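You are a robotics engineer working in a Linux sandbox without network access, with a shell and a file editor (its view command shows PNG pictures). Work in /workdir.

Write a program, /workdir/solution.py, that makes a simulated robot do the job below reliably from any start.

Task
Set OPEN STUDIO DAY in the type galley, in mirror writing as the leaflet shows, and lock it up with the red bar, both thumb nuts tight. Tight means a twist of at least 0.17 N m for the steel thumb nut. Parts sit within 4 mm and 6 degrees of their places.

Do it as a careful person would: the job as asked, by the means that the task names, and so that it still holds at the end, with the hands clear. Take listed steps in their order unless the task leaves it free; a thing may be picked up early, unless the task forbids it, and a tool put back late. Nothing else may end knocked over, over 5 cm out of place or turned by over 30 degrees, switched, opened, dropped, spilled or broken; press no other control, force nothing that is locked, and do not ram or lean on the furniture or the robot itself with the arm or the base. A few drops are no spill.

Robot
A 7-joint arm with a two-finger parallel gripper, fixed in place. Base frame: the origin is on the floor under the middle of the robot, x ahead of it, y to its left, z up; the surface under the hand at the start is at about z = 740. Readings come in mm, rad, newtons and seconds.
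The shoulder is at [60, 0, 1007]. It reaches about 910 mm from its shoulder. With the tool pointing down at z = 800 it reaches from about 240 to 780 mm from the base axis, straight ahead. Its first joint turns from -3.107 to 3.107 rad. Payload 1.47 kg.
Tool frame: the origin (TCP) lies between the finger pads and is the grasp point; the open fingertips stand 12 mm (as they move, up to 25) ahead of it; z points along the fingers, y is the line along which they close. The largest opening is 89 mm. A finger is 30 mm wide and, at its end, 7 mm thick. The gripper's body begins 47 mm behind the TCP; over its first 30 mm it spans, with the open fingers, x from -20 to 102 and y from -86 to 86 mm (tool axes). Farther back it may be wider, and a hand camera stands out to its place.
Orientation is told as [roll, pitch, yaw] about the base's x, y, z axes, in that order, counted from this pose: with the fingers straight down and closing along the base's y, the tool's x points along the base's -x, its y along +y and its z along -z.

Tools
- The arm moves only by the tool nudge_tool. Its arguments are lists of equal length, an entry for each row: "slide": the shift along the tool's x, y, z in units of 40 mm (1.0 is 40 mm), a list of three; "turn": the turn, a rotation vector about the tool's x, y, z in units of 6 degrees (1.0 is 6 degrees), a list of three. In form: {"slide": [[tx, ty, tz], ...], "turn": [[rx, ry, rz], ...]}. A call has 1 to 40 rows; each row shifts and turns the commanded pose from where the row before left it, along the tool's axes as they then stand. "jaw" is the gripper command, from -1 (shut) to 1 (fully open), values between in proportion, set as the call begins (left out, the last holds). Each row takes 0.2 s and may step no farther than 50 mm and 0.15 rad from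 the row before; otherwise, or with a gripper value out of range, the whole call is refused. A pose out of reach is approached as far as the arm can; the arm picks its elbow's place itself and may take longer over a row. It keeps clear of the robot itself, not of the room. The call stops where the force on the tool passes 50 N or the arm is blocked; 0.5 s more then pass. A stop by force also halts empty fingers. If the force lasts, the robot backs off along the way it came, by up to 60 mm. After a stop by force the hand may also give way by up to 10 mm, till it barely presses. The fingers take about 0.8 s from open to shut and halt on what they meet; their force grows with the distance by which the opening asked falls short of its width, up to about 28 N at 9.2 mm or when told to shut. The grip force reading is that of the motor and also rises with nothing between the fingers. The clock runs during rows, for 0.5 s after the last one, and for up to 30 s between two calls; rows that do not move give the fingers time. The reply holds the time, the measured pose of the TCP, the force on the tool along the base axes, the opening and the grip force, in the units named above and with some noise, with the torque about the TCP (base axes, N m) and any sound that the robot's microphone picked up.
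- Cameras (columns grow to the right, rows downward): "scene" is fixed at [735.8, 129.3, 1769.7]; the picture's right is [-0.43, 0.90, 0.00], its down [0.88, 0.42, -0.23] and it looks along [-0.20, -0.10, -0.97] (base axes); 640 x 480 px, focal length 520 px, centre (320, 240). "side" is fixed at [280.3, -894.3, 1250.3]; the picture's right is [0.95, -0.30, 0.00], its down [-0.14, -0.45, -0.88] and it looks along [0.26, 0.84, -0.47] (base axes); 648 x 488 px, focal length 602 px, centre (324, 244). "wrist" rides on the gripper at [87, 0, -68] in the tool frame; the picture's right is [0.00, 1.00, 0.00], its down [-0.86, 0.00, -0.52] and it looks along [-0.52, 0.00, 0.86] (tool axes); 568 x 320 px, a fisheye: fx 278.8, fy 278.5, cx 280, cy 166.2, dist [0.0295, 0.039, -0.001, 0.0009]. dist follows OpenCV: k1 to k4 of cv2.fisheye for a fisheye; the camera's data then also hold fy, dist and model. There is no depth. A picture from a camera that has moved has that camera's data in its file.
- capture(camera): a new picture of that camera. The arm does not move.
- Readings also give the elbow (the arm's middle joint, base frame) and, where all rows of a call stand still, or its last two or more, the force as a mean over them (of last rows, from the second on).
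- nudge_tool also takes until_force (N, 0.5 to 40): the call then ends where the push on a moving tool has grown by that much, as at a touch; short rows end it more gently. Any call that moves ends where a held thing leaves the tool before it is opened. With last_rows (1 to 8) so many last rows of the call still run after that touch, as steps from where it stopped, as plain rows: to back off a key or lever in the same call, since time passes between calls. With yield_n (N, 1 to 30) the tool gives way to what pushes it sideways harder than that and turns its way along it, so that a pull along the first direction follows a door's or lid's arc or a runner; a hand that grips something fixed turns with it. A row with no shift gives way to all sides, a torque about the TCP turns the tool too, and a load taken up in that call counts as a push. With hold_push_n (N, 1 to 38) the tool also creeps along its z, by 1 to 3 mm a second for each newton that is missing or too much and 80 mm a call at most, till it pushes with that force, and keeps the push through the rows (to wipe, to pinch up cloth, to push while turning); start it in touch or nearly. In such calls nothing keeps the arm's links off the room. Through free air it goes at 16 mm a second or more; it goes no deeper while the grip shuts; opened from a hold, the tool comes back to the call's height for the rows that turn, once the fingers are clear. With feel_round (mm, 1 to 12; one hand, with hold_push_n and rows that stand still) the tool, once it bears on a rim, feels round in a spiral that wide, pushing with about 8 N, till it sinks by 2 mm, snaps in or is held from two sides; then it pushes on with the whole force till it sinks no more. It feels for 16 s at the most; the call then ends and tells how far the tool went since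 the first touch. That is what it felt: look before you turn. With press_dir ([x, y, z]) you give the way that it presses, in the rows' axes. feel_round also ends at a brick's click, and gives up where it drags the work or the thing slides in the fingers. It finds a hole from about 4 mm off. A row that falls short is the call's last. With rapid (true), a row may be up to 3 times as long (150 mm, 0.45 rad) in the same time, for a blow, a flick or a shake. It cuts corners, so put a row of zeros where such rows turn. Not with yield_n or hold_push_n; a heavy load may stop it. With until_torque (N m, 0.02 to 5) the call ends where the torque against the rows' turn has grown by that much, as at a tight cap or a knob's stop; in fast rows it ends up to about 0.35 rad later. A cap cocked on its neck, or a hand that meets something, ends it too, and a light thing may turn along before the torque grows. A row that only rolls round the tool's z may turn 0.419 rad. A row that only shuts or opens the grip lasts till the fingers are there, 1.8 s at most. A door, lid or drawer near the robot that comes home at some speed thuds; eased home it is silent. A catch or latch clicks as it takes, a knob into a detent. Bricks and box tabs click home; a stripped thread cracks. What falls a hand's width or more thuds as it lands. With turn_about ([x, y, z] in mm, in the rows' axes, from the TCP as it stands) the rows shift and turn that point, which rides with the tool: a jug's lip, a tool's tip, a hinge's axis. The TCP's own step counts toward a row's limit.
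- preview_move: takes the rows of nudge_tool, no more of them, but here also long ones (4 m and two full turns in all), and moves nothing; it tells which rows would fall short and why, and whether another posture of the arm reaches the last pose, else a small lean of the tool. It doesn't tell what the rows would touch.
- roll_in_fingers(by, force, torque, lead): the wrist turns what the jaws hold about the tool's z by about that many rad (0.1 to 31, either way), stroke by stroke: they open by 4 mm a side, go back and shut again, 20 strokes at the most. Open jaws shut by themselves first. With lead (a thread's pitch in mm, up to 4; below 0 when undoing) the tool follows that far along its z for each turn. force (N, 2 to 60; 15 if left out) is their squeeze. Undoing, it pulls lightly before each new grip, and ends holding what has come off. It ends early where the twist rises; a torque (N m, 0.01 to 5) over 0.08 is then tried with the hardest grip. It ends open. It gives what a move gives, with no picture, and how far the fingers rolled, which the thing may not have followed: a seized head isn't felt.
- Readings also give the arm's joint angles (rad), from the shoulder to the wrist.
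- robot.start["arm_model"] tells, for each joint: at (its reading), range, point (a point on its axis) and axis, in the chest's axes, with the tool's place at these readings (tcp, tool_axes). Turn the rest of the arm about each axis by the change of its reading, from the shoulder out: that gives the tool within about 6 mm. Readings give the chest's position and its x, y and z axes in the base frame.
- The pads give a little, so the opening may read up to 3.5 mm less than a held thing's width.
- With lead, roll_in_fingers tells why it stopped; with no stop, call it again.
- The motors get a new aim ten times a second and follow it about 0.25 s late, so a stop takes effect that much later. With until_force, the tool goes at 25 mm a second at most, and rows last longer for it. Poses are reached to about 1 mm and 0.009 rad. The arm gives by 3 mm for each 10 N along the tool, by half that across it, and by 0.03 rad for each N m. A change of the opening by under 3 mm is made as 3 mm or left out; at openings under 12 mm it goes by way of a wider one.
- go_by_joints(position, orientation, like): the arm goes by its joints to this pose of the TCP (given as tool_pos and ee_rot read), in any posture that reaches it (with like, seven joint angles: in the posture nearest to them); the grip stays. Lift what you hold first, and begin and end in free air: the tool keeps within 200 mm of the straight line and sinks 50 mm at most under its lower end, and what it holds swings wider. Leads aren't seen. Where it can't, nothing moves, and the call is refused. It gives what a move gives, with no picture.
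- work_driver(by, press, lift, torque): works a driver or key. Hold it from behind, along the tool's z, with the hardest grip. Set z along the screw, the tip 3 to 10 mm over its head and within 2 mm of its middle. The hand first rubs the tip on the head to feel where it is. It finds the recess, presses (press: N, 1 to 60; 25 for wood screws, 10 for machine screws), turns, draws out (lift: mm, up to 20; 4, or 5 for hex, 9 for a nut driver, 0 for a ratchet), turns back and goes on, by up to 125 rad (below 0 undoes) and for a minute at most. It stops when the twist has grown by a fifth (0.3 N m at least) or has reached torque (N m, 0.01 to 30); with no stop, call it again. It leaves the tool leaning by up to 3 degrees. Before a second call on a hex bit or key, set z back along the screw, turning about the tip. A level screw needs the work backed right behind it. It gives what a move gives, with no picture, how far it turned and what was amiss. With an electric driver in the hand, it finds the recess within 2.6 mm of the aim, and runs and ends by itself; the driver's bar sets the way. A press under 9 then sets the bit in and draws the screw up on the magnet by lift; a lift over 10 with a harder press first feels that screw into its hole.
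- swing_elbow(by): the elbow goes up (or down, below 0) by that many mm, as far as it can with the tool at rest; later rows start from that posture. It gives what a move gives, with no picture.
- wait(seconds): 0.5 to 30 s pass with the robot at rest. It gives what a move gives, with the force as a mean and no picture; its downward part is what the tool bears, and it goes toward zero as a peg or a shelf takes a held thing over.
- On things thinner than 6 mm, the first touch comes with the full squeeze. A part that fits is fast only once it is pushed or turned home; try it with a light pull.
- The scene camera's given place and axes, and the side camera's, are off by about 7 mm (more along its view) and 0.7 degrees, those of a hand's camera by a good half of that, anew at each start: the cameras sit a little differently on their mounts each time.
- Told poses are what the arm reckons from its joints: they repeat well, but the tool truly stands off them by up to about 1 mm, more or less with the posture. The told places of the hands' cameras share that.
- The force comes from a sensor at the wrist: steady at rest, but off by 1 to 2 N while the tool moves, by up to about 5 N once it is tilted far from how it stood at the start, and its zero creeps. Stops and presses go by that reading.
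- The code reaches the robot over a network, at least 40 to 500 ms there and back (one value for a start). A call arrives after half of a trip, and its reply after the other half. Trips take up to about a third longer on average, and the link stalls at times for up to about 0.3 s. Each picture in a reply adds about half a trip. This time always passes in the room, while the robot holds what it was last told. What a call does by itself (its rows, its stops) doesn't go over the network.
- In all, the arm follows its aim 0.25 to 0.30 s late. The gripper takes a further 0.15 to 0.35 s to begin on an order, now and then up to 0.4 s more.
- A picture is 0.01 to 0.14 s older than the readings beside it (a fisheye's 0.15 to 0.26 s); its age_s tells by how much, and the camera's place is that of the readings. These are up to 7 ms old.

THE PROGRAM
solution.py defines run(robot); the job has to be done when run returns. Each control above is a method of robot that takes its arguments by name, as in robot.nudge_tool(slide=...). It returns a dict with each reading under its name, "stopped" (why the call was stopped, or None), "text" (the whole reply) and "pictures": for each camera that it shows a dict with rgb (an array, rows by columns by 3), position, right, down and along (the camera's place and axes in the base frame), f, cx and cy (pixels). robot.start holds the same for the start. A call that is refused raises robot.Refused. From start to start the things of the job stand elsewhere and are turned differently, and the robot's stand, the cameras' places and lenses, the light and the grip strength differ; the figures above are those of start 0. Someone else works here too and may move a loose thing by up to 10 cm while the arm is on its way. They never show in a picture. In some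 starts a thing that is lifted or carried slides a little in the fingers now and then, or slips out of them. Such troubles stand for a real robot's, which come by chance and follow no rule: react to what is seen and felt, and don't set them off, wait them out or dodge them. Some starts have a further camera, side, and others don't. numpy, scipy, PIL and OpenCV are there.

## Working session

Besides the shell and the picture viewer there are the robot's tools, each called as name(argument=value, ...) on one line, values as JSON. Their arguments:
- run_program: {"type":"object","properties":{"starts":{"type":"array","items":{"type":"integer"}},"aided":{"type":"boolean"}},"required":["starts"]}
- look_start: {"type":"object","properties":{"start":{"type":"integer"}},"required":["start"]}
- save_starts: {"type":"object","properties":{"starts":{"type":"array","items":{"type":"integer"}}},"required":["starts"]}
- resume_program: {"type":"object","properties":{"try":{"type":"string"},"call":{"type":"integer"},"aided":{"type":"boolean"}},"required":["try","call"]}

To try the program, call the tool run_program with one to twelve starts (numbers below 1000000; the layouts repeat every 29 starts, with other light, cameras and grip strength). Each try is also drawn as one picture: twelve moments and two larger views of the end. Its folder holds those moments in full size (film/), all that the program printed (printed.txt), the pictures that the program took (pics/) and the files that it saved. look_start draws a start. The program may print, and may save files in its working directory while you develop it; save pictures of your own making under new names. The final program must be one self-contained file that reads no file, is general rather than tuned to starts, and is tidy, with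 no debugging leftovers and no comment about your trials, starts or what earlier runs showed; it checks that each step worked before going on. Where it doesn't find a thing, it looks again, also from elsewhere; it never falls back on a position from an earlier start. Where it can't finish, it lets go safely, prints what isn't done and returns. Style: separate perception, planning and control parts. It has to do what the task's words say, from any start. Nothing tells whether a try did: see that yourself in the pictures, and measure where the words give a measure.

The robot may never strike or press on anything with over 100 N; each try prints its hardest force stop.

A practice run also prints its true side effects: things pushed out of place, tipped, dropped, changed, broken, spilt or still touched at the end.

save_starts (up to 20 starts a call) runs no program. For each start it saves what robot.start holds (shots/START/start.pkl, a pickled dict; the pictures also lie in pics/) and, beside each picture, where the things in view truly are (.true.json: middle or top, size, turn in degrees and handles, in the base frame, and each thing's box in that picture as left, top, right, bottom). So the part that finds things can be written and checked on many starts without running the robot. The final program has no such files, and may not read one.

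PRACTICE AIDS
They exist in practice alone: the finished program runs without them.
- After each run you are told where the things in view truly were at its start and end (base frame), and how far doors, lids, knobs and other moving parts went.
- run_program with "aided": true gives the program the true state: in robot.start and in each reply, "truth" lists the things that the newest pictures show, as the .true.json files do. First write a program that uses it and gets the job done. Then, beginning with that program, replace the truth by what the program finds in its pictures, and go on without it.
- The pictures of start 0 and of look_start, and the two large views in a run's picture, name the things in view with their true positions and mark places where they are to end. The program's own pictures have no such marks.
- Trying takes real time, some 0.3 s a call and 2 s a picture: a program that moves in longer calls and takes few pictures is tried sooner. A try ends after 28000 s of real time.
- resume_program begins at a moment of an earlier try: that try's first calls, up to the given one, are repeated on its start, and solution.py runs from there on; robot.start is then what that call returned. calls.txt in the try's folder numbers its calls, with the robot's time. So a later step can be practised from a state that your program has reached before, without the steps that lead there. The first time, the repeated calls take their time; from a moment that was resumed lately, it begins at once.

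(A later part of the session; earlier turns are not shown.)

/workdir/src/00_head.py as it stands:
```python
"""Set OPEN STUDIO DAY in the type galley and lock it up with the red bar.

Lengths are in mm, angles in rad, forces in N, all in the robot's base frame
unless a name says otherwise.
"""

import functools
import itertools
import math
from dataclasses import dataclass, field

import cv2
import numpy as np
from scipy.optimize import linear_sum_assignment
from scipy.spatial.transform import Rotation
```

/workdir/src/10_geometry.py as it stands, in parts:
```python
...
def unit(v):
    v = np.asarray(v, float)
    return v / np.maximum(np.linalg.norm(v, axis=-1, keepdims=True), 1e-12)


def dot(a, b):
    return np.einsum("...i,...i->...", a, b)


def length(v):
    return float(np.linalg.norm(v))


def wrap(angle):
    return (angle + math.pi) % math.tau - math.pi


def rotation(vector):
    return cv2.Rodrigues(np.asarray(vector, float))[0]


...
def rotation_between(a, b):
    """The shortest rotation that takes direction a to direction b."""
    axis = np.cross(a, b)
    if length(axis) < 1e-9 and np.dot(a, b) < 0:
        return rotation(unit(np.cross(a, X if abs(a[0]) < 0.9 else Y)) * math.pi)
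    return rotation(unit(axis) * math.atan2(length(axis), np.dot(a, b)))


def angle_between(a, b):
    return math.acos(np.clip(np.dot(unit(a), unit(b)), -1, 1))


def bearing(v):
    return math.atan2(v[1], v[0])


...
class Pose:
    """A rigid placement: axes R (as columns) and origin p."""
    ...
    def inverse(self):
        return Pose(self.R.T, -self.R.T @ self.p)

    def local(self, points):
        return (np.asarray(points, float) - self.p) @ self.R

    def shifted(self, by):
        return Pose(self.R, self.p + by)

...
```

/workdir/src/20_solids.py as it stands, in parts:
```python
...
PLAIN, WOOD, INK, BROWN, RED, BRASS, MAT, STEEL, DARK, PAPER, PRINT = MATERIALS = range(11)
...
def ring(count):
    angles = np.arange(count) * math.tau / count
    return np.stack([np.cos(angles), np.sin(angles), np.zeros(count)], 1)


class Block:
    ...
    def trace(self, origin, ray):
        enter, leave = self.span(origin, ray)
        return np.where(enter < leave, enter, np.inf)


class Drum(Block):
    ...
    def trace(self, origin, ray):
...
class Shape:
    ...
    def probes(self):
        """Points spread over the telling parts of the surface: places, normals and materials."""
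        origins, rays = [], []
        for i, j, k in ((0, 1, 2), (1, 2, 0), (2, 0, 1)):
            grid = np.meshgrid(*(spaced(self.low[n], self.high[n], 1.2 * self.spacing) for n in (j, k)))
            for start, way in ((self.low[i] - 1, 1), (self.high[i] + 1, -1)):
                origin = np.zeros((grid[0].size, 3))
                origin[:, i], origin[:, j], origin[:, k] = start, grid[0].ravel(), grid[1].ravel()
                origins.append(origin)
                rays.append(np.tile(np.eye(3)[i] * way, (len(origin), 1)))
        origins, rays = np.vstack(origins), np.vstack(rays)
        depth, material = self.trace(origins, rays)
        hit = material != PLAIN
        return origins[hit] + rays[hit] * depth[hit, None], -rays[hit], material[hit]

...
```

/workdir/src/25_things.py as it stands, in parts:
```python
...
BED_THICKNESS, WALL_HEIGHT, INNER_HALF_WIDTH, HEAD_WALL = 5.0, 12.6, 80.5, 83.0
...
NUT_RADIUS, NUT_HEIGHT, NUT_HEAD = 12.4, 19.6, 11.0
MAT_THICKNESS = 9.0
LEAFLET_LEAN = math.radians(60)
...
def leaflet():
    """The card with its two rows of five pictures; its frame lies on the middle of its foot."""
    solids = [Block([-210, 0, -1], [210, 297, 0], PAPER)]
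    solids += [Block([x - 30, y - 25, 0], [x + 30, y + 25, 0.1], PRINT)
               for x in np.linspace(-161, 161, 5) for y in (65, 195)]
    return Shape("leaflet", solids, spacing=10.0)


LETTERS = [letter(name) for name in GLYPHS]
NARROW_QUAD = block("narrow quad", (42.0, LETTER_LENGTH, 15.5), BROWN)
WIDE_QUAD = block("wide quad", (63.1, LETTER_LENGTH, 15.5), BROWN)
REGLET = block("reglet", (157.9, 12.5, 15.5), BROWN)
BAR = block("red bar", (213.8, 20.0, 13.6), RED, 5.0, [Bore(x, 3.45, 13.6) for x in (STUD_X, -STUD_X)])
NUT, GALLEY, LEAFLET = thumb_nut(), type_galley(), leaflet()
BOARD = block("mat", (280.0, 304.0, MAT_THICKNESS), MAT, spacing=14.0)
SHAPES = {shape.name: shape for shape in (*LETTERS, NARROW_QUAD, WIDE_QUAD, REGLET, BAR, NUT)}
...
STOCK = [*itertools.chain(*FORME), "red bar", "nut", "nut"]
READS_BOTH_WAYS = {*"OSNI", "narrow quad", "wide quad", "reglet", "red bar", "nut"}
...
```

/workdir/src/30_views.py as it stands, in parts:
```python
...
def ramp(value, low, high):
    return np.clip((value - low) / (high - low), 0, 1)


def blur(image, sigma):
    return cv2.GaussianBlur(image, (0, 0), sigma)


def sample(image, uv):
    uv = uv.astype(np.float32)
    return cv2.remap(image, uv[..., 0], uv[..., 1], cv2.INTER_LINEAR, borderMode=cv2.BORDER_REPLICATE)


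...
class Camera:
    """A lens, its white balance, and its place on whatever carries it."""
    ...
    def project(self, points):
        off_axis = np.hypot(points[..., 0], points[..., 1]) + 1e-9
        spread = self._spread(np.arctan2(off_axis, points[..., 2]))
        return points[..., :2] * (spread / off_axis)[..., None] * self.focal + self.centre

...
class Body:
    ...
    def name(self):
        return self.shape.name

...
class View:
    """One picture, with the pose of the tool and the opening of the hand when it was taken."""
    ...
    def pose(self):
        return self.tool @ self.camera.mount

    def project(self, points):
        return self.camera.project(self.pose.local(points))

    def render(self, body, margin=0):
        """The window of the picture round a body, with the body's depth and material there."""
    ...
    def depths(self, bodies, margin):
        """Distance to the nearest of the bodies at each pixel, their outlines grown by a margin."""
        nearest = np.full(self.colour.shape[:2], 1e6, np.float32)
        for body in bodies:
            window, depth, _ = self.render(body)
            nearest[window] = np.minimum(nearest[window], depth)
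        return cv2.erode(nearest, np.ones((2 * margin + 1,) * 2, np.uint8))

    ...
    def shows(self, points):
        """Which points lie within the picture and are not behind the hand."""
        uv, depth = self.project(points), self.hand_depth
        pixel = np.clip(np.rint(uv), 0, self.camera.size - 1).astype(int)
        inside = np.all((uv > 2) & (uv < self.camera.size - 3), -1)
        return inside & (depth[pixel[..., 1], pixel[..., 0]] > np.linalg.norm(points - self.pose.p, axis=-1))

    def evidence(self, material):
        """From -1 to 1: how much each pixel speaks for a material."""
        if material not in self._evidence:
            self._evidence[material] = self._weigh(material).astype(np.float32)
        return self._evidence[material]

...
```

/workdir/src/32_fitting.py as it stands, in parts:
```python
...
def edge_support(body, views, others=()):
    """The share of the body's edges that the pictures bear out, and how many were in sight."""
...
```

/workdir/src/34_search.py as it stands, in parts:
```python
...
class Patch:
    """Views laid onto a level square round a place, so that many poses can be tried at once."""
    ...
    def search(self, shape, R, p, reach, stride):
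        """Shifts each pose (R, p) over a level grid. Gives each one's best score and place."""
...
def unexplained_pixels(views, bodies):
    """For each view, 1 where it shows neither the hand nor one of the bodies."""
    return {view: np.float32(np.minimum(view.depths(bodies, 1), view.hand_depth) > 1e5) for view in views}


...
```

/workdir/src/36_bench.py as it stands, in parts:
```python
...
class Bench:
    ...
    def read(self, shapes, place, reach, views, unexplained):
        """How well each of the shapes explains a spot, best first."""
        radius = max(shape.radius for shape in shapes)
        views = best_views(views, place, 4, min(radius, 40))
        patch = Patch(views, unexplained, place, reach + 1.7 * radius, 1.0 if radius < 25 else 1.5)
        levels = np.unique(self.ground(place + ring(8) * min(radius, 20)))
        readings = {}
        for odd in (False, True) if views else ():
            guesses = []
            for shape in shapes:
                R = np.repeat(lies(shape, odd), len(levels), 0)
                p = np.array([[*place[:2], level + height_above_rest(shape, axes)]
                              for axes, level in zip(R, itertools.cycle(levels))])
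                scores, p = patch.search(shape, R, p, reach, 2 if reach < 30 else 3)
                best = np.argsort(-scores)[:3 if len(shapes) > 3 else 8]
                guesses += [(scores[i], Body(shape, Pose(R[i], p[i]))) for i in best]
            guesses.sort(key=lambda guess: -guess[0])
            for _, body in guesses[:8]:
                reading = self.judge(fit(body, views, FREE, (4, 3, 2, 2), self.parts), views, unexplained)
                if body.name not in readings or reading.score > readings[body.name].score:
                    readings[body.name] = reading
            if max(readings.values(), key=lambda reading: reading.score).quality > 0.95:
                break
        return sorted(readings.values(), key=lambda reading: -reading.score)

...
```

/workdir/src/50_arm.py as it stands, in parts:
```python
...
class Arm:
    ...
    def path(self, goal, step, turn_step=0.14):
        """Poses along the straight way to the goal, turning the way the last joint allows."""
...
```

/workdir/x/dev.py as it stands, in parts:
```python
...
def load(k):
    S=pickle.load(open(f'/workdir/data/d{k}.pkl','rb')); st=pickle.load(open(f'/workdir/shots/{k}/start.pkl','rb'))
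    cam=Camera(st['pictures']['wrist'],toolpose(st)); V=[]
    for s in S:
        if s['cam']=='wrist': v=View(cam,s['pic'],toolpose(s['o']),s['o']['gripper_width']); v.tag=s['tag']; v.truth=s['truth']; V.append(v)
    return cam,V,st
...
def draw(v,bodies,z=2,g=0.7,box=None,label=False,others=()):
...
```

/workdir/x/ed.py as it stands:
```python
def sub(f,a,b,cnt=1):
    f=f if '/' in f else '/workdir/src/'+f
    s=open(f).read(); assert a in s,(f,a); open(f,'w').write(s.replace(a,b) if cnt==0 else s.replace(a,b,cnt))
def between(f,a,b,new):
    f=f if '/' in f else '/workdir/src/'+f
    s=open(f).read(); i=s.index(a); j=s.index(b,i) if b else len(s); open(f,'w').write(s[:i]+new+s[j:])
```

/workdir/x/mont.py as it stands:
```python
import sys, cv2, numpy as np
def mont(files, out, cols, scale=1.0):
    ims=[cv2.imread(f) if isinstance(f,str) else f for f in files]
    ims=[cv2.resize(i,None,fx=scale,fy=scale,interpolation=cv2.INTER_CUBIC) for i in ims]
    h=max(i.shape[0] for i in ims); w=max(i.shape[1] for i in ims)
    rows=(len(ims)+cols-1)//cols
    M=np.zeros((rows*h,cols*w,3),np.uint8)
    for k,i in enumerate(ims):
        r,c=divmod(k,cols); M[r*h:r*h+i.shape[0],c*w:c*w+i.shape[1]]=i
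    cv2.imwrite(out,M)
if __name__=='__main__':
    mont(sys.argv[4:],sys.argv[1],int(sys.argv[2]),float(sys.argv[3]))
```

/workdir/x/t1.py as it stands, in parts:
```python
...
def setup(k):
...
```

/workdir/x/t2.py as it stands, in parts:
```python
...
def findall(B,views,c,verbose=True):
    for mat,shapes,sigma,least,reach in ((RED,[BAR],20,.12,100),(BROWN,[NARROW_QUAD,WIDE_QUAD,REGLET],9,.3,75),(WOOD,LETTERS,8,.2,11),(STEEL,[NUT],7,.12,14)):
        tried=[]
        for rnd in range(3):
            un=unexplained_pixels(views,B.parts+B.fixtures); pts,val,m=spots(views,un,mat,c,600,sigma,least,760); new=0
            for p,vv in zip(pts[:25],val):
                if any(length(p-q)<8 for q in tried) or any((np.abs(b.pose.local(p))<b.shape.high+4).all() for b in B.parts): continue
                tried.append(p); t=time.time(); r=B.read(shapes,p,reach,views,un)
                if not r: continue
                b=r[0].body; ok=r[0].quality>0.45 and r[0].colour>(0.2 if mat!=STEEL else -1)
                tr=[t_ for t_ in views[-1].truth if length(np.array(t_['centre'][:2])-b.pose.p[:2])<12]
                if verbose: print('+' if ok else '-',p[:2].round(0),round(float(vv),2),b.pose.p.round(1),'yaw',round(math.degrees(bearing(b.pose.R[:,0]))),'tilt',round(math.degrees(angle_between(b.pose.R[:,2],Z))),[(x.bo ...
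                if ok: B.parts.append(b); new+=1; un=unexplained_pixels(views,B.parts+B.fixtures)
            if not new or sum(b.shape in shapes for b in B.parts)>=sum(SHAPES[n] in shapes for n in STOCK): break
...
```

```bash
cd /workdir/x; cat > t3.py <<'E'
from t2 import *
def nutmap(views,un,c):
    patch=Patch(views,un,[*c[:2],756],600,2.0); tot=0;cnt=0
    for i,v in enumerate(views):
        logs=blur(np.log(v.colour+25),0.9); dx,dy=cv2.Sobel(logs,-1,1,0)/8,cv2.Sobel(logs,-1,0,1)/8
        size=np.sqrt(dot(dx,dx)+dot(dy,dy)); w=cv2.erode(un[v],np.ones((5,5),'uint8'))*ramp(size,0.012,0.09)/(size**2+1e-9)*(blur(v.evidence(STEEL),1.5)>-0.6)
        a,b,d=(blur(sample(np.float32(w*x),patch.pixels[i]),3.5) for x in (dot(dx,dx),dot(dx,dy),dot(dy,dy)))
        l=(a+d)/2-np.sqrt((a-d)**2/4+b*b); o=blur(np.float32(patch.open[i]),3)*(length(v.pose.p[2]-740)<350)*ramp(unit(v.pose.p-patch.points)[...,2],.55,.75)
        tot=tot+np.sqrt(np.maximum(l,0))*o; cnt=cnt+o
    return patch,np.float32(tot/(cnt+0.3))
ims=[]
for k in map(int,sys.argv[1:]):
    if os.path.exists(f'c{k}.pkl'): cam,V,B,top,sur,sv=setup(k); B.parts=[Body(SHAPES[n],Pose(R,p)) for n,R,p in pickle.load(open(f'c{k}.pkl','rb'))]
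    else:
        cam,V,B,top,sur,sv=setup(k); findall(B,top+sur,(B.mats[0].pose.p+B.mats[1].pose.p)/2,False); pickle.dump([(b.name,b.pose.R,b.pose.p) for b in B.parts],open(f'c{k}.pkl','wb'))
    c=(B.mats[0].pose.p+B.mats[1].pose.p)/2; un=unexplained_pixels(sur,[b for b in B.parts if b.shape is not NUT]+B.fixtures)
    patch,m=nutmap(sur,un,c); im=cv2.applyColorMap(np.clip(m*500,0,255).astype('uint8'),cv2.COLORMAP_JET).transpose(1,0,2)[::-1,::-1]; ims.append(im[120:480] if k!=2 else im[120:480])
mont(ims,'../v/a.png',2,1)
E
sed -i 's/,(STEEL,\[NUT\],7,.12,14))/,(STEEL,[NUT],7,.12,14))[:3]/; s/(BROWN,\[NARROW_QUAD,WIDE_QUAD,REGLET\],9,.3,75)/(BROWN,[NARROW_QUAD,WIDE_QUAD,REGLET],9,.3,75)/' t2.py
python - <<'E'
from ed import *
sub('36_bench.py',"scores, p = patch.search(shape, R, p, reach, 2 if reach < 30 else 3)","scores, p = patch.search(shape, R, p, min(reach, max(11, shape.radius ** 2 / 85)), 2 if shape.radius < 60 else 3)")
E
export OMP_NUM_THREADS=1 OPENBLAS_NUM_THREADS=1; (python t3.py 21 4 20 >/dev/null & python t3.py 24 28 2 > /dev/null; wait); python t3.py 21 4 20 24 28 2 | grep -v ^mat
```

```text
galley [557.87  -6.51 746.7 ] [557.0, -7.0, 753.0] 87.31155996777814 [   0.77 2044.  ] mount [ 84.77   2.35 -67.37] [-0.27 -0.19  0.44]
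leaflet [758.82   5.79 740.  ] -89.27851791039238 17116.508 1.468287467956543
galley [564.54  10.8  746.5 ] [564.0, 10.0, 753.0] -89.9228620766602 [   0.72 2201.  ] mount [ 88.08  -1.82 -68.1 ] [ 0.07  0.11 -0.12]
leaflet [716.01  98.79 740.  ] -91.40668195726711 17022.256 1.3774223327636719
galley [537.56 -42.86 746.37] [535.0, -41.0, 753.0] -1.809776026736754 [   0.37 1980.  ] mount [ 88.49  -1.38 -70.32] [-0.04  0.35 -0.04]
leaflet [729.86 -26.74 740.  ] -98.62025603139533 20925.383 1.461719274520874
galley [564.67 -39.33 746.7 ] [565.0, -40.0, 753.0] -89.9063129611111 [   0.68 2269.  ] mount [ 87.31   1.88 -70.43] [-0.26 -0.34  0.02]
leaflet [716.62  30.71 740.  ] -90.70933700714369 17769.904 1.4103140830993652
galley [521.72 -89.92 746.71] [521.0, -90.0, 753.0] -87.18661202313673 [   0.73 2122.  ] mount [ 82.92  -2.91 -66.14] [-0.02  0.17  0.07]
leaflet [685.32 -86.06 740.  ] -89.22071967145402 15157.426 1.3062829971313477
galley [488.02 209.19 745.74] [488.0, 209.0, 753.0] 46.33618607207399 [   0.72 1923.  ] mount [ 84.37  -5.02 -66.71] [-0.21  0.53 -0.25]
leaflet [635.27 381.2  740.  ] -47.97967735568553 14352.602 1.3973476886749268
```

View /workdir/v/a.png

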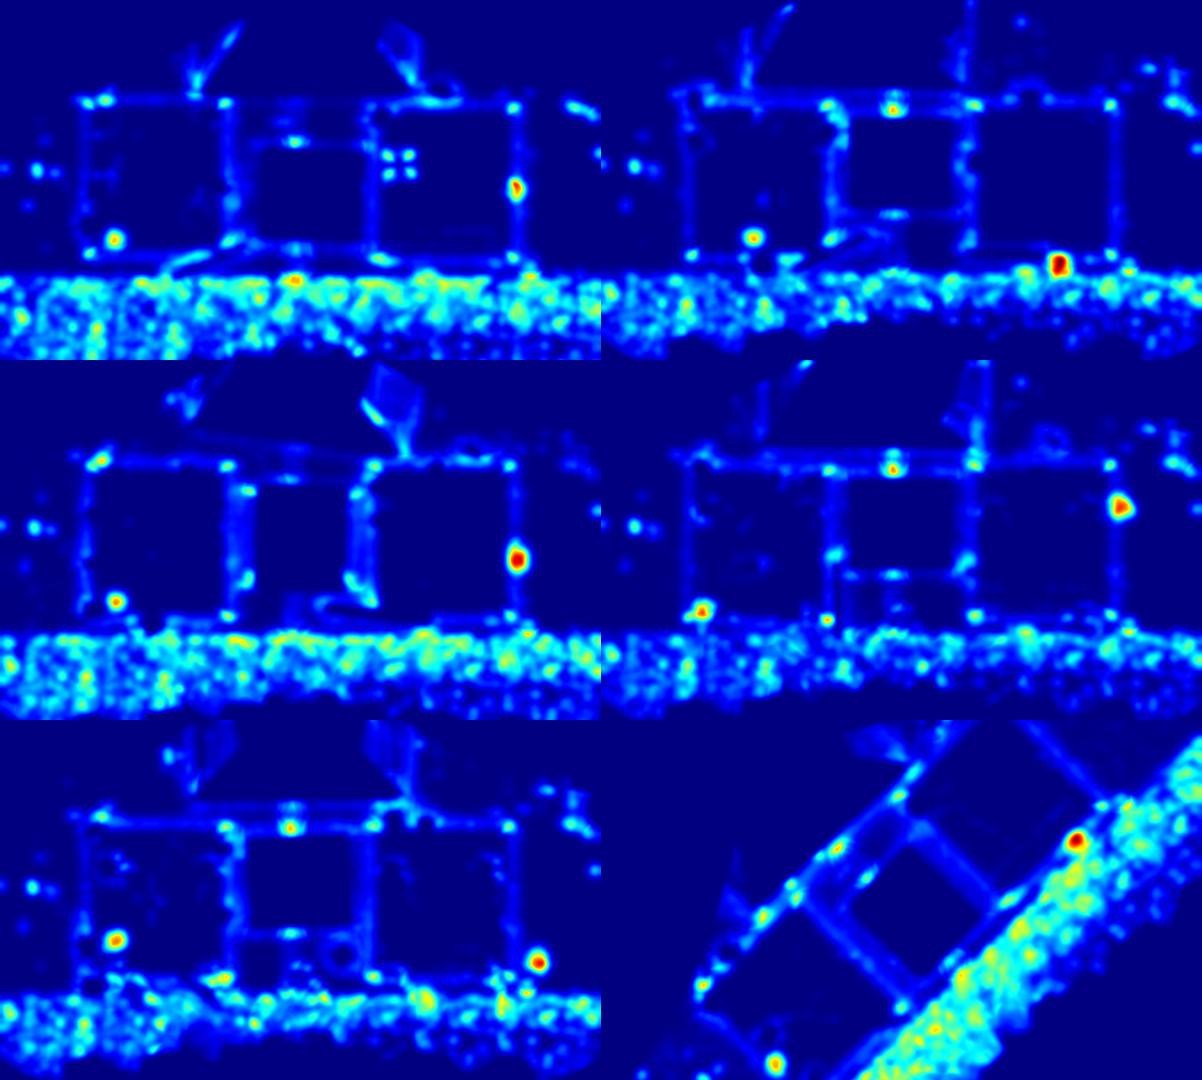

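```bash
cd /workdir && cat > src/34_search.py <<'E'
# =============================================================================
# Perception: searching pictures for a shape
# =============================================================================


def unexplained_pixels(views, bodies):
    """For each view, 1 where it shows neither the hand nor one of the bodies."""
    return {view: np.float32(np.minimum(view.depths(bodies, 1), view.hand_depth) > 1e5) for view in views}


def colour_support(body, views, unexplained):
    """The area over which the pictures bear out the body's colours, and its whole area in them."""
    support = total = 0.0
    for view in views:
        window, _, materials = view.render(body)
        area = unexplained[view][window] * (length(body.pose.p - view.pose.p) / view.camera.focal[0]) ** 2
        for material in set(np.unique(materials)) - {PLAIN}:
            support += np.sum((area * view.evidence(material)[window])[materials == material])
            total += np.sum(area[materials == material])
    return support, max(total, 1.0)


def best_views(views, place, count, radius):
    """The views that show a place well: near, steep, whole, and from different sides."""
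    rim, chosen = np.vstack([place + ring(8) * radius, place]), []
    shown = {view: view.shows(rim).mean() for view in views}
    views = [view for view in views if shown[view] > 0.3]

    def worth(view):
        back = view.pose.p - place
        apart = min([angle_between(back, other.pose.p - place) for other in chosen], default=1)
        return shown[view] ** 2 * unit(back)[2] / length(back) * (0.5 + min(apart, 0.5))

    while views and len(chosen) < count:
        chosen.append(max(views, key=worth))
        views.remove(chosen[-1])
    return chosen


def log_gradient(colour, sigma):
    logs = blur(np.log(colour + 25), sigma)
    dx, dy = cv2.Sobel(logs, -1, 1, 0) / 8, cv2.Sobel(logs, -1, 0, 1) / 8
    return dx, dy, np.sqrt(dot(dx, dx) + dot(dy, dy)) + 1e-6


class Patch:
    """Views laid onto a level square round a place, so that many poses can be tried at once."""

    def __init__(self, views, unexplained, centre, half, cell):
        self.views, self.unexplained, self.centre, self.cell = views, unexplained, np.array(centre), cell
        self.middle = math.ceil(half / cell)
        steps = np.arange(-self.middle, self.middle + 1) * cell
        self.points = self.centre + np.dstack([*np.meshgrid(steps, steps), np.zeros((len(steps),) * 2)])
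        self.pixels = {view: view.project(self.points).astype(np.float32) for view in views}
        self.open = {view: np.all((uv > 2) & (uv < view.camera.size - 3), -1) * sample(unexplained[view], uv)
                     for view, uv in self.pixels.items()}
        self._layers = {}

    def layer(self, view, channel):
        """A view's evidence for a material or, in the channels after those, for edges of one direction."""
        if (view, channel) not in self._layers:
            if channel in MATERIALS:
                layer = blur(sample(view.evidence(channel), self.pixels[view]), 0.6)
            else:
                way = (channel - len(MATERIALS)) * math.pi / EDGE_BINS
                dx, dy, size = log_gradient(sample(view.colour, self.pixels[view]), 0.7)
                across = np.linalg.norm(dy * math.cos(way) - dx * math.sin(way), axis=2)
                edge = blur(ramp(size, 0.015, 0.08) * (across / size) ** 8, 0.7)
                layer = edge - blur(edge, 5)
            self._layers[view, channel] = layer * self.open[view]
        return self._layers[view, channel]

    def _roundness(self, view):
        """High where colourless edges run all ways within a nut's breadth."""
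        dx, dy, size = log_gradient(view.colour, 0.9)
        usable = cv2.erode(self.unexplained[view], np.ones((5, 5))) * (blur(view.evidence(STEEL), 1.5) > -0.6)
        weight = usable * ramp(size, 0.012, 0.09) / size ** 2
        xx, xy, yy = (blur(sample(weight * dot(a, b), self.pixels[view]), 7 / self.cell)
                      for a, b in ((dx, dx), (dx, dy), (dy, dy)))
        return np.sqrt(np.maximum((xx + yy) / 2 - np.hypot((xx - yy) / 2, xy), 0))

    def spots(self, material, size, least):
        """Places where the views agree on something of a material and size, the clearest first."""
        total, count = 0, 0.3
        for view in self.views:
            weight = self.open[view] * ramp(unit(view.pose.p - self.points)[..., 2], 0.45, 0.7)
            total += weight * (self._roundness(view) if material == STEEL else (self.layer(view, material) + 1) / 2)
            count += weight
        height = blur(total / count, size / self.cell)
        peaks = (height >= cv2.dilate(height, np.ones((9, 9)))) & (height > least)
        return self.points[peaks][np.argsort(-height[peaks])]

    def _cells(self, points, R, p, eye):
        """Where the eye sees a shape's points on the square for each pose, in cells from its middle."""
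        rays = points @ R.transpose(0, 2, 1) + (p - eye)[:, None]
        return (rays * ((self.centre[2] - eye[2]) / rays[..., 2:]) + eye - self.centre)[..., :2] / self.cell

    def _marks(self, shape, R, p, eye):
        """For each pose, the cells, channels and weights of the marks that the eye should see."""
        back = unit(np.einsum("oji,oj->oi", R, eye - p))
        points, normals, materials = shape.probes
        weights = np.maximum(back @ normals.T, 0) * shape.spacing ** 2
        channels = np.tile(materials, (len(R), 1))
        if shape.material == STEEL:
            edges = shape.edges
            seen = np.minimum(back @ edges["face"].T, back @ edges["other"].T) > edges["margin"]
            seen &= [shape.trace(edges["point"] + 60 * way, np.tile(-way, (len(edges), 1)))[0] > 58 for way in back]
            run = self._cells(edges["point"] + edges["along"], R, p, eye) - self._cells(edges["point"], R, p, eye)
            bins = np.rint(np.arctan2(run[..., 1], run[..., 0]) / math.pi * EDGE_BINS).astype(int) % EDGE_BINS
            points, channels = np.vstack([points, edges["point"]]), np.hstack([channels, len(MATERIALS) + bins])
            weights = np.hstack([weights, 28.0 * seen * edges["weight"]])
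        chosen = np.argsort(-weights, 1)[:, :(weights > 0).sum(1).max()]
        return (self._cells(points[chosen], R, p, eye), np.take_along_axis(channels, chosen, 1),
                np.take_along_axis(weights, chosen, 1).astype(np.float32))

    def search(self, shape, R, p, reach, stride, count):
        """Shifts the poses (R, p) over a level grid, and gives the best few as bodies with scores."""
        side, steps = 2 * self.middle + 1, int(reach / (stride * self.cell))
        shifts = stride * np.array(list(itertools.product(range(-steps, steps + 1), repeat=2)))
        limit, jumps = self.middle - steps * stride, np.int32(shifts @ [1, side])[:, None]
        scores = np.zeros((len(R), len(shifts)), np.float32)
        for view in self.views:
            cells, channels, weights = self._marks(shape, R, p, view.pose.p)
            used = np.unique(channels)
            layers = np.stack([self.layer(view, channel) for channel in used]).ravel()
            cells = np.clip(np.rint(cells), -limit, limit) + self.middle
            first = np.int32((np.searchsorted(used, channels) * side + cells[..., 1]) * side + cells[..., 0])
            for rows in np.array_split(np.arange(len(R)), 1 + first.size * len(shifts) // 500000):
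                scores[rows] += (layers.take(first[rows, None] + jumps) @ weights[rows, :, None])[..., 0]
        return [(scores[i].max(), Body(shape, Pose(R[i], p[i] + np.r_[shifts[scores[i].argmax()] * self.cell, 0])))
                for i in np.argsort(-scores.max(1))[:count]]


E
cat > src/36_bench.py <<'E'
# =============================================================================
# Perception: the bench and what lies on it
# =============================================================================

# Parts that are told apart together: their shapes, and the size and clearness of their spots.
FAMILIES = [([BAR], 20, 0.12), ([NARROW_QUAD, WIDE_QUAD, REGLET], 9, 0.25), (LETTERS, 8, 0.2), ([NUT], 2, 0.15)]


def spins(count, span=math.tau, first=0.0):
    return np.array([rotation(Z * (first + span * i / count)) for i in range(count)])


@functools.cache
def lies(shape):
    """The ways that a part may lie, as rotations: flat, leaning on something, or toppled."""
    if shape is NUT:
        leaning = [spin @ rotation(X * lean) for lean in (0.4, 0.8, 1.2, 1.57, 1.9, 2.7) for spin in spins(16)]
        return np.array([np.eye(3), rotation(X * math.pi), *leaning])
    span = math.pi if shape.name in READS_BOTH_WAYS else math.tau
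    turns = spins(round(span * max(4, shape.radius / 5)), span)
    if shape.radius > 60:
        tilts = [rotation(Y * lean) @ rotation(X * roll) for lean in (-0.1, 0, 0.1) for roll in (-0.5, 0, 0.5, 1.57)]
    else:
        tilts = [np.eye(3), rotation(X * math.pi), *map(rotation, ring(6) * 0.42), *map(rotation, ring(4) * 1.57)]
    return np.array([turn @ tilt for turn in turns for tilt in tilts])


def rest_height(shape, R):
    """How high a shape's origin stands over its lowest point."""
    if shape is NUT:
        lean = math.hypot(R[2, 0], R[2, 1])
        return max(drum.radius * lean - R[2, 2] * z for drum in shape.solids for z in (drum.low[2], drum.high[2]))
    return -(shape.corners @ R[2]).min()


def upper_face(R):
    """The axis of a part, with its sign, that points most nearly up."""
    axis = np.argmax(np.abs(R[2]))
    return np.eye(3)[axis] * np.sign(R[2, axis])


@dataclass(eq=False)
class Reading:
    """One way to explain a spot in the pictures."""
    body: Body
    score: float
    sound: bool


@dataclass(eq=False)
class Part(Body):
    views: list
    readings: dict = field(default_factory=dict)
    flat: bool = False
    placed: bool = False


class Bench:
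    """What is known of the table and the things on it."""

    def __init__(self):
        self.table = NOMINAL_TABLE
        self.frame = self.galley = self.leaflet = None
        self.mats, self.parts = [], []

    @property
    def things(self):
        return [body for body in (*self.parts, self.galley, self.leaflet) if body]

    @property
    def missing(self):
        return collections.Counter(STOCK) - collections.Counter(part.name for part in self.parts)

    def ground(self, points):
        """The height of the table, a mat or the galley's bed under each point."""
        heights = np.full(np.shape(points)[:-1], self.table)
        for body, thickness in [*((mat, MAT_THICKNESS) for mat in self.mats), (self.galley, BED_THICKNESS)]:
            heights[np.all(np.abs(body.pose.local(points))[..., :2] < body.shape.high[:2], -1)] += thickness
        return heights

    # ---- the large things

    def _guess(self, shape, views, R, place, reach, cell, count=1):
        patch = Patch(views, unexplained_pixels(views, self.mats if shape is BOARD else []),
                      place + Z * shape.size[1] * R[0, 2, 1] / 3, reach + 1.5 * shape.radius, cell)
        return patch.search(shape, R, np.tile(place, (len(R), 1)), reach, 2, count)

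    def find_mats(self, views, place, reach):
        """Finds the two mats. They give the bench's frame: x away from the robot, y along the bench."""
        self.mats = []
        for _ in range(2):
            middle = np.r_[place[:2], self.table + MAT_THICKNESS / 2]
            score, mat = self._guess(BOARD, views, spins(18, math.pi), middle, reach, 8)[0]
            if score < 0.1 * BOARD.size[0] * BOARD.size[1]:
                return False
            self.mats.append(fit(mat, views, SLIDING, (16, 10, 6, 4, 3)))
        a, b = (mat.pose.p for mat in self.mats)
        middle, away = np.r_[(a + b)[:2] / 2, self.table], np.cross(a - b, Z)
        self.frame = Pose(rotation(Z * bearing(away * np.sign(away @ middle))), middle)
        return length(a - b) > 400

    def find_leaflet(self, views):
        facing = bearing(self.frame.R[:, 0]) - math.pi / 2
        R, place = spins(40, 1.0, facing - 0.5) @ rotation(X * LEAFLET_LEAN), self.frame([200, 0, 0])
        for reach in (170, 50, 18):
            self.leaflet = self._guess(LEAFLET, views, R, place, reach, 3 if reach < 100 else 4)[0][1]
            place = self.leaflet.pose.p

    def find_galley(self, views, place, reach):
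        place = np.r_[place[:2], self.table + BED_THICKNESS]
        views = best_views(views, place, 5, 100)
        guesses = [fit(body, views, SLIDING, (10, 6, 4, 3), self.parts)
                   for _, body in self._guess(GALLEY, views, spins(72), place, reach, 3, 8)]
        best = max(guesses, key=lambda body: edge_support(body, views, self.parts)[0])
        if edge_support(best, views, self.parts)[0] < 0.35:
            return False
        self._move_galley(best.pose)
        return True

    def _move_galley(self, pose):
        for part in self.parts:
            if part.placed:
                part.pose = pose @ self.galley.pose.inverse() @ part.pose
        self.galley = Body(GALLEY, pose)

    def track_galley(self, views, held=()):
        """Follows small shifts of the galley. False if it is not where it was."""
        others = [*self.parts, *held]
        galley = fit(Body(GALLEY, self.galley.pose), views, SLIDING, (6, 3, 2, 1.5), others)
        support, count = edge_support(galley, views, others)
        if support > 0.35 and count > 25:
            self._move_galley(galley.pose)
        return support > 0.35 and count > 25

    def calibrate(self, camera, views, reaches):
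        """Brings the camera's mount, the table's height and all poses into agreement."""
        bodies = [self.galley, *self.parts]
        calibrate(camera, bodies, views, reaches)
        lows = [body.pose.p[2] - rest_height(body.shape, body.pose.R) for body in self.parts if body.flat]
        rises = [low - self.ground(body.pose.p) for low, body in zip(lows, filter(lambda b: b.flat, self.parts))]
        rise = np.median([self.galley.pose.p[2] - BED_THICKNESS - self.table, *rises])
        self.table += rise
        self.frame = self.frame.shifted(Z * rise)
        level = Pose(rotation(Z * bearing(self.galley.pose.R[:, 0])), np.r_[self.galley.pose.p[:2], self.table + BED_THICKNESS])
        self.galley = fit(Body(GALLEY, level), views, SLIDING, (2, 1.5), self.parts)
        for mat in self.mats:
            mat.pose = mat.pose.shifted(Z * rise)
            fit(mat, views, SLIDING, (6, 3, 2), self.parts)
        for part in self.parts:
            self._settle(part)

    # ---- the parts

    def find_parts(self, views, place, half):
        """Searches the square round a place for the parts that are missing."""
        for shapes, size, least in FAMILIES:
            tried = []
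            while any(shape.name in self.missing for shape in shapes):
                unexplained = unexplained_pixels(views, self.things)
                patch = Patch(views, unexplained, np.r_[place[:2], self.table + 17], half, 2.5)
                spots = [spot for spot in patch.spots(shapes[0].material, size, least)
                         if self._on_bench(spot) and all(length(spot - old) > 8 for old in tried)]
                if not spots or len(tried) > 40:
                    break
                for spot in spots[:16]:
                    if any(np.all(np.abs(part.pose.local(spot)) < part.shape.high + 3) for part in self.parts):
                        tried.append(spot)
                        continue
                    part = self._read(shapes, spot, views, unexplained)
                    if part is None or length(part.pose.p - spot) < part.shape.radius:
                        tried.append(spot)
                    if part:
                        self.parts.append(part)
                        unexplained = unexplained_pixels(views, self.things)
                self._share_names(shapes)

    def _on_bench(self, spot):
        near = min(self.frame.local(mat.corners)[:, 0].min() for mat in self.mats)
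        away, along, _ = self.frame.local(spot)
        return near - 70 < away < near + 560 and abs(along) < 640

    def _read(self, shapes, place, views, unexplained, reach=None):
        """The part that best explains a spot, with how well each of the shapes would."""
        radius = max(shape.radius for shape in shapes)
        views = best_views(views, place, 4, min(radius, 30))
        if not views:
            return None
        patch = Patch(views, unexplained, place, 2.7 * radius + 15, 1.0 if radius < 25 else 1.5)
        levels, guesses, runners_up = np.unique(self.ground(place + ring(8) * 20)), [], []
        for shape in shapes:
            R = np.repeat(lies(shape), len(levels), 0)
            p = np.array([[*place[:2], level + rest_height(shape, axes)] for axes, level in zip(R, itertools.cycle(levels))])
            best, *rest = patch.search(shape, R, p, reach or max(12, shape.radius ** 2 / 100), 2 + (shape.radius > 60), 8)
            guesses.append(best)
            runners_up += rest
        readings = {}
        for _, body in guesses + sorted(runners_up, key=lambda guess: -guess[0])[:7]:
            reading = self._judge(fit(body, views, FREE, (4, 3, 2, 2), self.parts), views, unexplained)
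            if reading.score > readings.get(body.name, Reading(body, -math.inf, False)).score:
                readings[body.name] = reading
        best = max(readings.values(), key=lambda reading: reading.score)
        return Part(best.body.shape, best.body.pose, views, readings) if best.sound else None

    def _judge(self, body, views, unexplained):
        colour, area = colour_support(body, views, unexplained)
        edges, count = edge_support(body, views, self.parts)
        lift = body.pose.p[2] - rest_height(body.shape, body.pose.R) - self.table
        sound = count > 25 and -4 < lift < 32 and (edges > 0.5 if body.shape is NUT else edges > 0.35 and colour > 0.2 * area)
        reading = Reading(body, (colour + edges * area) / len(views), sound)
        reading.stats = edges, colour / area
        return reading

    def _share_names(self, shapes):
        """Gives each loose part of a family the name that suits it, no name more often than it is in stock."""
        names = collections.Counter(name for name in STOCK if SHAPES[name] in shapes)
        names = list((names - collections.Counter(part.name for part in self.parts if part.placed)).elements())
        loose = [part for part in self.parts if part.shape in shapes and not part.placed]
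        scores = np.array([[part.readings[name].score for name in names] for part in loose]).reshape(len(loose), len(names))
        named = dict(zip(*linear_sum_assignment(-scores)))
        for index, part in enumerate(loose):
            if index not in named:
                self.parts.remove(part)
                continue
            body = part.readings[names[named[index]]].body
            if body.shape is not part.shape:
                part.shape, part.pose = body.shape, body.pose
            self._settle(part)

    def _settle(self, part):
        """If a part all but lies flat on the ground under it, fits it as doing so."""
        shape, pose = part.shape, part.pose
        tilt = rotation_between(pose.R @ upper_face(pose.R), Z)
        level = Pose(tilt @ pose.R, np.r_[pose.p[:2], self.ground(pose.p) + rest_height(shape, tilt @ pose.R)])
        part.flat = np.abs(level(shape.corners) - part.corners)[:, 2].max() < 3.0
        if part.flat:
            part.pose = level
            fit(part, part.views, SLIDING, (3, 2), self.things)


E
cd x; python - <<'E'
from ed import *
sub('00_head.py','import functools','import collections\nimport functools')
sub('25_things.py','MAT_THICKNESS = 9.0','NOMINAL_TABLE, MAT_THICKNESS = 740.0, 9.0')
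sub('20_solids.py','1.2 * self.spacing','1.2 * self.spacing')
E
cat > t4.py <<'E'
from dev import *
def build(k,verbose=True):
    t=time.time(); cam,V,st=load(k); sv=View(Camera(st['pictures']['scene'],Pose()),st['pictures']['scene'])
    top=[v for v in V if v.tag=='top']; sur=top+[v for v in V if v.tag=='survey']; B=Bench()
    ok=B.find_mats([sv],[450,0],620); f0=B.frame.p; ok2=B.find_mats(top,B.frame.p,400)
    B.find_leaflet([sv]); B.find_galley(sur,B.frame.p,170); B.calibrate(cam,sur,(6,4,3,2)); t1=time.time()-t
    B.find_parts(sur,B.frame.p,620); B.calibrate(cam,sur,(3,2,2,1.5))
    T=sur[-1].truth; g=T[0]
    print(k,ok,ok2,(f0-B.frame.p)[:2],'table',round(B.table,2),'mount',cam.mount.p,'galley',B.galley.pose.p[:2]-g['centre'][:2],round(math.degrees(wrap(bearing(B.galley.pose.R[:,0])-math.radians(g['yaw']))),1),'missing',dict(B.missing),'t',round(t1),round(time.time()-t))
    out=[]
    for b in B.parts:
        tr=[t_ for t_ in T if length(np.array(t_['centre'][:2])-b.pose.p[:2])<12]; r=b.readings[b.name]; sec=max([x.score for n,x in b.readings.items() if n!=b.name],default=0)
        tilt=math.degrees(angle_between(b.pose.R[:,2],Z)); msg=''
        if b.shape not in LETTERS and tilt>90 and b.shape is not NUT: tilt=180-tilt
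        if tr:
            t_=tr[0]; e=math.degrees(bearing(b.pose.R[:,0]))-t_['yaw']; m=180 if b.name in READS_BOTH_WAYS else 360; e=(e+m/2)%m-m/2
            if (len(b.name)==1 and t_['name'][-6].upper()!=b.name) or abs(tilt-t_['tilt'])>4 or (abs(e)>3 and tilt<45) or length(np.array(t_['centre'])-b.pose.p)>3: msg=f"!!{t_['name'][-6:]} e{e:.0f} tt{t_['tilt']} d{np.array(t_['centre'])-b.pose.p}"
        out.append(f"{b.name[:3]}:{r.stats[0]:.2f}/{r.stats[1]:.2f}/{(r.score-sec)/r.score:.2f}/n{len(b.views)}"+('' if b.flat and tilt<5 else f'/t{tilt:.0f}')+msg)
    if verbose: print('   ',' '.join(out))
    return cam,V,B,sur,sv
if __name__=='__main__':
    for k in map(int,sys.argv[1:]):
        cam,V,B,sur,sv=build(k); pickle.dump(([(b.name,b.pose.R,b.pose.p) for b in B.parts+[B.galley]+B.mats+[B.leaflet]],cam.mount.R,cam.mount.p),open(f'c{k}.pkl','wb'))
        cv2.imwrite(f'../v/b{k}.png',draw(sur[0],B.things+B.mats,z=2.5,label=True))
E
cat > all.sh <<'E'
export OMP_NUM_THREADS=1 OPENBLAS_NUM_THREADS=1
python $1 0 1 2 4 19 > o1.txt 2>&1 & python $1 20 21 24 26 28 > o2.txt 2>&1; wait; cat o1.txt o2.txt
E
time bash all.sh t4.py
```

```text
0 True True [-13.54   3.79] table 741.03 mount [ 86.11  -2.09 -67.21] galley [-0.01 -0.03] -0.3 missing {} t 2 33
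    red:0.88/0.88/1.00/n4 wid:0.79/0.51/0.49/n4 nar:0.49/0.57/0.50/n4!!g quad e90 tt0 d[ 1.66  0.06 -0.78] reg:0.85/0.35/0.90/n4 reg:0.81/0.42/0.74/n4 Y:0.76/0.70/0.03/n4 T:0.64/0.50/-0.07/n4/t153!!t sort e-180 tt27 d[-0.7  -1.52  1.88] U:0.74/0.72/0.15/n4 S:0.74/0.44/0.28/n4 A:0.76/0.70/0.36/n4 D:0.71/0.58/0.12/n4 E:0.69/0.65/0.28/n4 P:0.70/0.61/0.35/n4 O:0.76/0.66/0.18/n4 O:0.72/0.60/0.16/n4 D:0.73/0.49/0.10/n3 N:0.68/0.61/0.36/n4 I:0.71/0.56/0.61/n4 nut:0.74/0.17/1.00/n4 nut:0.57/0.30/1.00/n1/t56
1 True True [ 0.62 23.13] table 739.64 mount [ 85.98   3.38 -66.42] galley [1.51 0.32] -0.3 missing {} t 2 33
    red:0.92/0.78/1.00/n4 wid:0.77/0.69/0.37/n4 nar:0.87/0.67/0.75/n4 reg:0.75/0.57/0.82/n4 reg:0.80/0.49/0.89/n4 N:0.64/0.63/0.25/n4/t18 Y:0.78/0.58/0.17/n4 O:0.72/0.67/0.11/n4/t16 D:0.73/0.65/0.10/n3 U:0.71/0.60/0.16/n4/t32 A:0.80/0.64/0.31/n3 S:0.79/0.56/0.26/n3 P:0.78/0.49/0.42/n4 O:0.79/0.59/0.17/n4 I:0.74/0.54/0.63/n3 D:0.75/0.58/0.14/n4 E:0.79/0.64/0.23/n4 T:0.78/0.51/0.26/n4 nut:0.79/0.25/1.00/n4/t1 nut:0.81/0.06/1.00/n4
2 True True [22.62 -2.16] table 740.43 mount [ 84.5   -5.16 -66.66] galley [ 0.15 -0.2 ] 0.3 missing {} t 2 45
    red:0.86/0.80/1.00/n4 wid:0.78/0.63/0.31/n4 nar:0.66/0.57/0.76/n4 reg:0.83/0.50/0.87/n4 reg:0.83/0.46/0.87/n4 A:0.73/0.59/0.11/n3 Y:0.79/0.65/0.15/n4 T:0.72/0.53/0.31/n4/t17 O:0.65/0.58/0.13/n4 U:0.72/0.63/0.18/n4 S:0.81/0.37/0.31/n3 O:0.75/0.69/0.11/n4 N:0.64/0.64/0.30/n4 P:0.77/0.50/0.35/n4 D:0.72/0.57/0.14/n3 E:0.71/0.57/0.38/n4 D:0.61/0.56/0.07/n4 I:0.76/0.23/0.33/n3/t180!!i sort e0 tt0 d[-0.56 -0.27  0.07] nut:0.73/0.15/1.00/n4 nut:0.58/0.30/1.00/n1/t39
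4 True True [ -2.92 -16.47] table 741.41 mount [ 88.51  -1.92 -68.37] galley [0.52 0.7 ] 0.1 missing {} t 2 34
    red:0.94/0.89/1.00/n4 wid:0.87/0.60/0.41/n4 nar:0.80/0.66/0.32/n4 reg:0.86/0.60/0.81/n4 reg:0.82/0.62/0.87/n4/t6 Y:0.71/0.70/0.00/n4/t22 P:0.69/0.67/0.26/n3/t25 S:0.76/0.54/0.24/n3 T:0.79/0.71/0.29/n4 O:0.72/0.66/0.10/n4 U:0.71/0.68/0.19/n4 E:0.81/0.65/0.25/n4 O:0.80/0.65/0.18/n4 A:0.79/0.63/0.37/n4 D:0.76/0.52/0.09/n4 D:0.77/0.54/0.14/n4 I:0.75/0.58/0.64/n3 N:0.74/0.63/0.35/n4 nut:0.67/0.31/1.00/n4/t90 nut:0.84/0.04/1.00/n4
19 True True [-11.48  -7.81] table 740.58 mount [ 90.41   0.64 -68.18] galley [-0.42 -0.15] -0.2 missing {} t 2 34
    red:0.93/0.89/1.00/n4 wid:0.85/0.60/0.38/n4 nar:0.57/0.63/0.41/n4!!g quad e-90 tt0 d[ 1.    0.35 -0.33] reg:0.66/0.64/0.86/n4/t90 reg:0.83/0.48/0.76/n4 U:0.64/0.72/0.10/n4/t23 A:0.81/0.63/0.10/n4 T:0.73/0.67/0.21/n4/t1 S:0.81/0.58/0.31/n4 Y:0.82/0.64/0.20/n4 O:0.70/0.65/0.12/n4 O:0.78/0.70/0.20/n4 E:0.74/0.66/0.34/n4 N:0.69/0.64/0.37/n4 D:0.72/0.54/0.11/n3 D:0.71/0.51/0.11/n4 P:0.77/0.49/0.35/n4 I:0.63/0.38/0.53/n3 nut:0.81/0.12/1.00/n3 nut:0.86/0.01/1.00/n4
20 True True [-16.82   0.29] table 741.04 mount [ 88.56  -1.4  -70.4 ] galley [0.33 0.48] 0.3 missing {} t 2 35
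    red:0.93/0.78/1.00/n4 wid:0.85/0.65/0.42/n4 nar:0.79/0.56/0.68/n4 reg:0.82/0.49/0.92/n4 reg:0.94/0.51/0.85/n4 I:0.77/0.71/0.22/n4/t90 N:0.64/0.63/0.25/n4/t17 T:0.78/0.71/0.33/n4 P:0.76/0.53/0.25/n4 Y:0.85/0.68/0.18/n4 S:0.76/0.51/0.25/n3 U:0.75/0.64/0.20/n4 D:0.73/0.56/0.11/n4 D:0.76/0.59/0.12/n3 O:0.73/0.56/0.20/n4 A:0.80/0.62/0.31/n4 E:0.78/0.62/0.34/n4 O:0.83/0.66/0.17/n4 nut:0.67/0.27/1.00/n4/t66 nut:0.81/0.07/1.00/n4
21 True True [-15.93  -4.95] table 740.8 mount [ 84.7    2.3  -67.07] galley [0.51 0.39] 0.3 missing {} t 2 32
    red:0.84/0.81/1.00/n4 wid:0.86/0.70/0.39/n4 nar:0.85/0.65/0.27/n4 reg:0.87/0.72/0.81/n4/t9 reg:0.83/0.61/0.81/n4 D:0.64/0.66/-0.01/n4/t90 T:0.78/0.71/0.12/n4 Y:0.80/0.66/0.17/n4 O:0.76/0.65/0.11/n4 U:0.73/0.64/0.21/n4 A:0.77/0.59/0.30/n3 D:0.70/0.62/0.11/n3 O:0.73/0.62/0.15/n4 S:0.76/0.52/0.23/n3 N:0.72/0.62/0.38/n4 P:0.73/0.64/0.31/n3 E:0.75/0.68/0.27/n4 I:0.75/0.53/0.60/n3 nut:0.76/0.06/1.00/n3 nut:0.85/0.03/1.00/n4
24 True True [ 1.71 21.84] table 741.1 mount [ 87.25   1.81 -70.47] galley [-0.27  0.53] 0.1 missing {} t 2 37
    red:0.91/0.86/1.00/n4 wid:0.86/0.62/0.38/n4 nar:0.78/0.63/0.29/n4 reg:0.63/0.64/0.84/n4/t90 reg:0.79/0.49/0.71/n4 S:0.73/0.51/0.23/n3 T:0.68/0.65/0.21/n4 U:0.68/0.68/0.18/n4 A:0.62/0.59/0.20/n4 P:0.79/0.73/0.37/n4 O:0.65/0.63/0.12/n4 D:0.64/0.58/0.08/n3 O:0.74/0.60/0.16/n4 Y:0.76/0.57/0.17/n4 D:0.76/0.56/0.11/n4 N:0.58/0.56/0.33/n4 E:0.69/0.59/0.31/n4 I:0.64/0.39/0.22/n4 nut:0.66/0.32/1.00/n3/t90 nut:0.74/0.09/1.00/n3
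26 True True [ -2.2  -10.98] table 740.3 mount [ 86.22  -0.28 -64.72] galley [-0.71  0.83] 0.1 missing {} t 2 33
    red:0.91/0.88/1.00/n4 wid:0.82/0.64/0.39/n4 nar:0.84/0.53/0.73/n4 reg:0.79/0.48/0.88/n4/t1 reg:0.72/0.59/0.70/n4 E:0.81/0.75/0.06/n4/t90 T:0.82/0.64/0.26/n4 A:0.81/0.56/0.33/n4 Y:0.83/0.59/0.18/n4 U:0.74/0.68/0.16/n4 O:0.77/0.65/0.14/n4/t22 O:0.78/0.69/0.13/n4 P:0.79/0.64/0.41/n4 S:0.78/0.58/0.30/n4 D:0.79/0.51/0.13/n3 D:0.79/0.59/0.12/n4 N:0.68/0.59/0.41/n4 I:0.67/0.45/0.31/n3 nut:0.87/-0.06/1.00/n4 nut:0.80/0.05/1.00/n4
28 True True [ 1.74 11.06] table 741.15 mount [ 83.04  -2.93 -66.16] galley [ 0.59 -0.06] -0.2 missing {} t 2 33
    red:0.90/0.89/1.00/n4 wid:0.91/0.66/0.41/n4 nar:0.81/0.77/0.30/n4 reg:0.89/0.56/0.81/n4 reg:0.88/0.56/0.73/n4 S:0.56/0.47/-0.15/n3/t90!!s sort e-79 tt23 d[-1.35 -0.42  0.85] T:0.73/0.70/0.20/n4 P:0.78/0.64/0.31/n3 D:0.77/0.58/0.08/n3 O:0.73/0.64/0.17/n4/t17 Y:0.84/0.65/0.16/n4 O:0.76/0.72/0.13/n4 N:0.67/0.57/0.31/n4 U:0.77/0.65/0.16/n4 I:0.79/0.60/0.32/n4 A:0.79/0.67/0.34/n4 D:0.73/0.58/0.12/n4/t0 E:0.78/0.65/0.31/n4 nut:0.72/0.33/1.00/n4/t180 nut:0.86/0.25/1.00/n4
real	3m0.235s
user	5m47.580s
sys	0m1.001s
```

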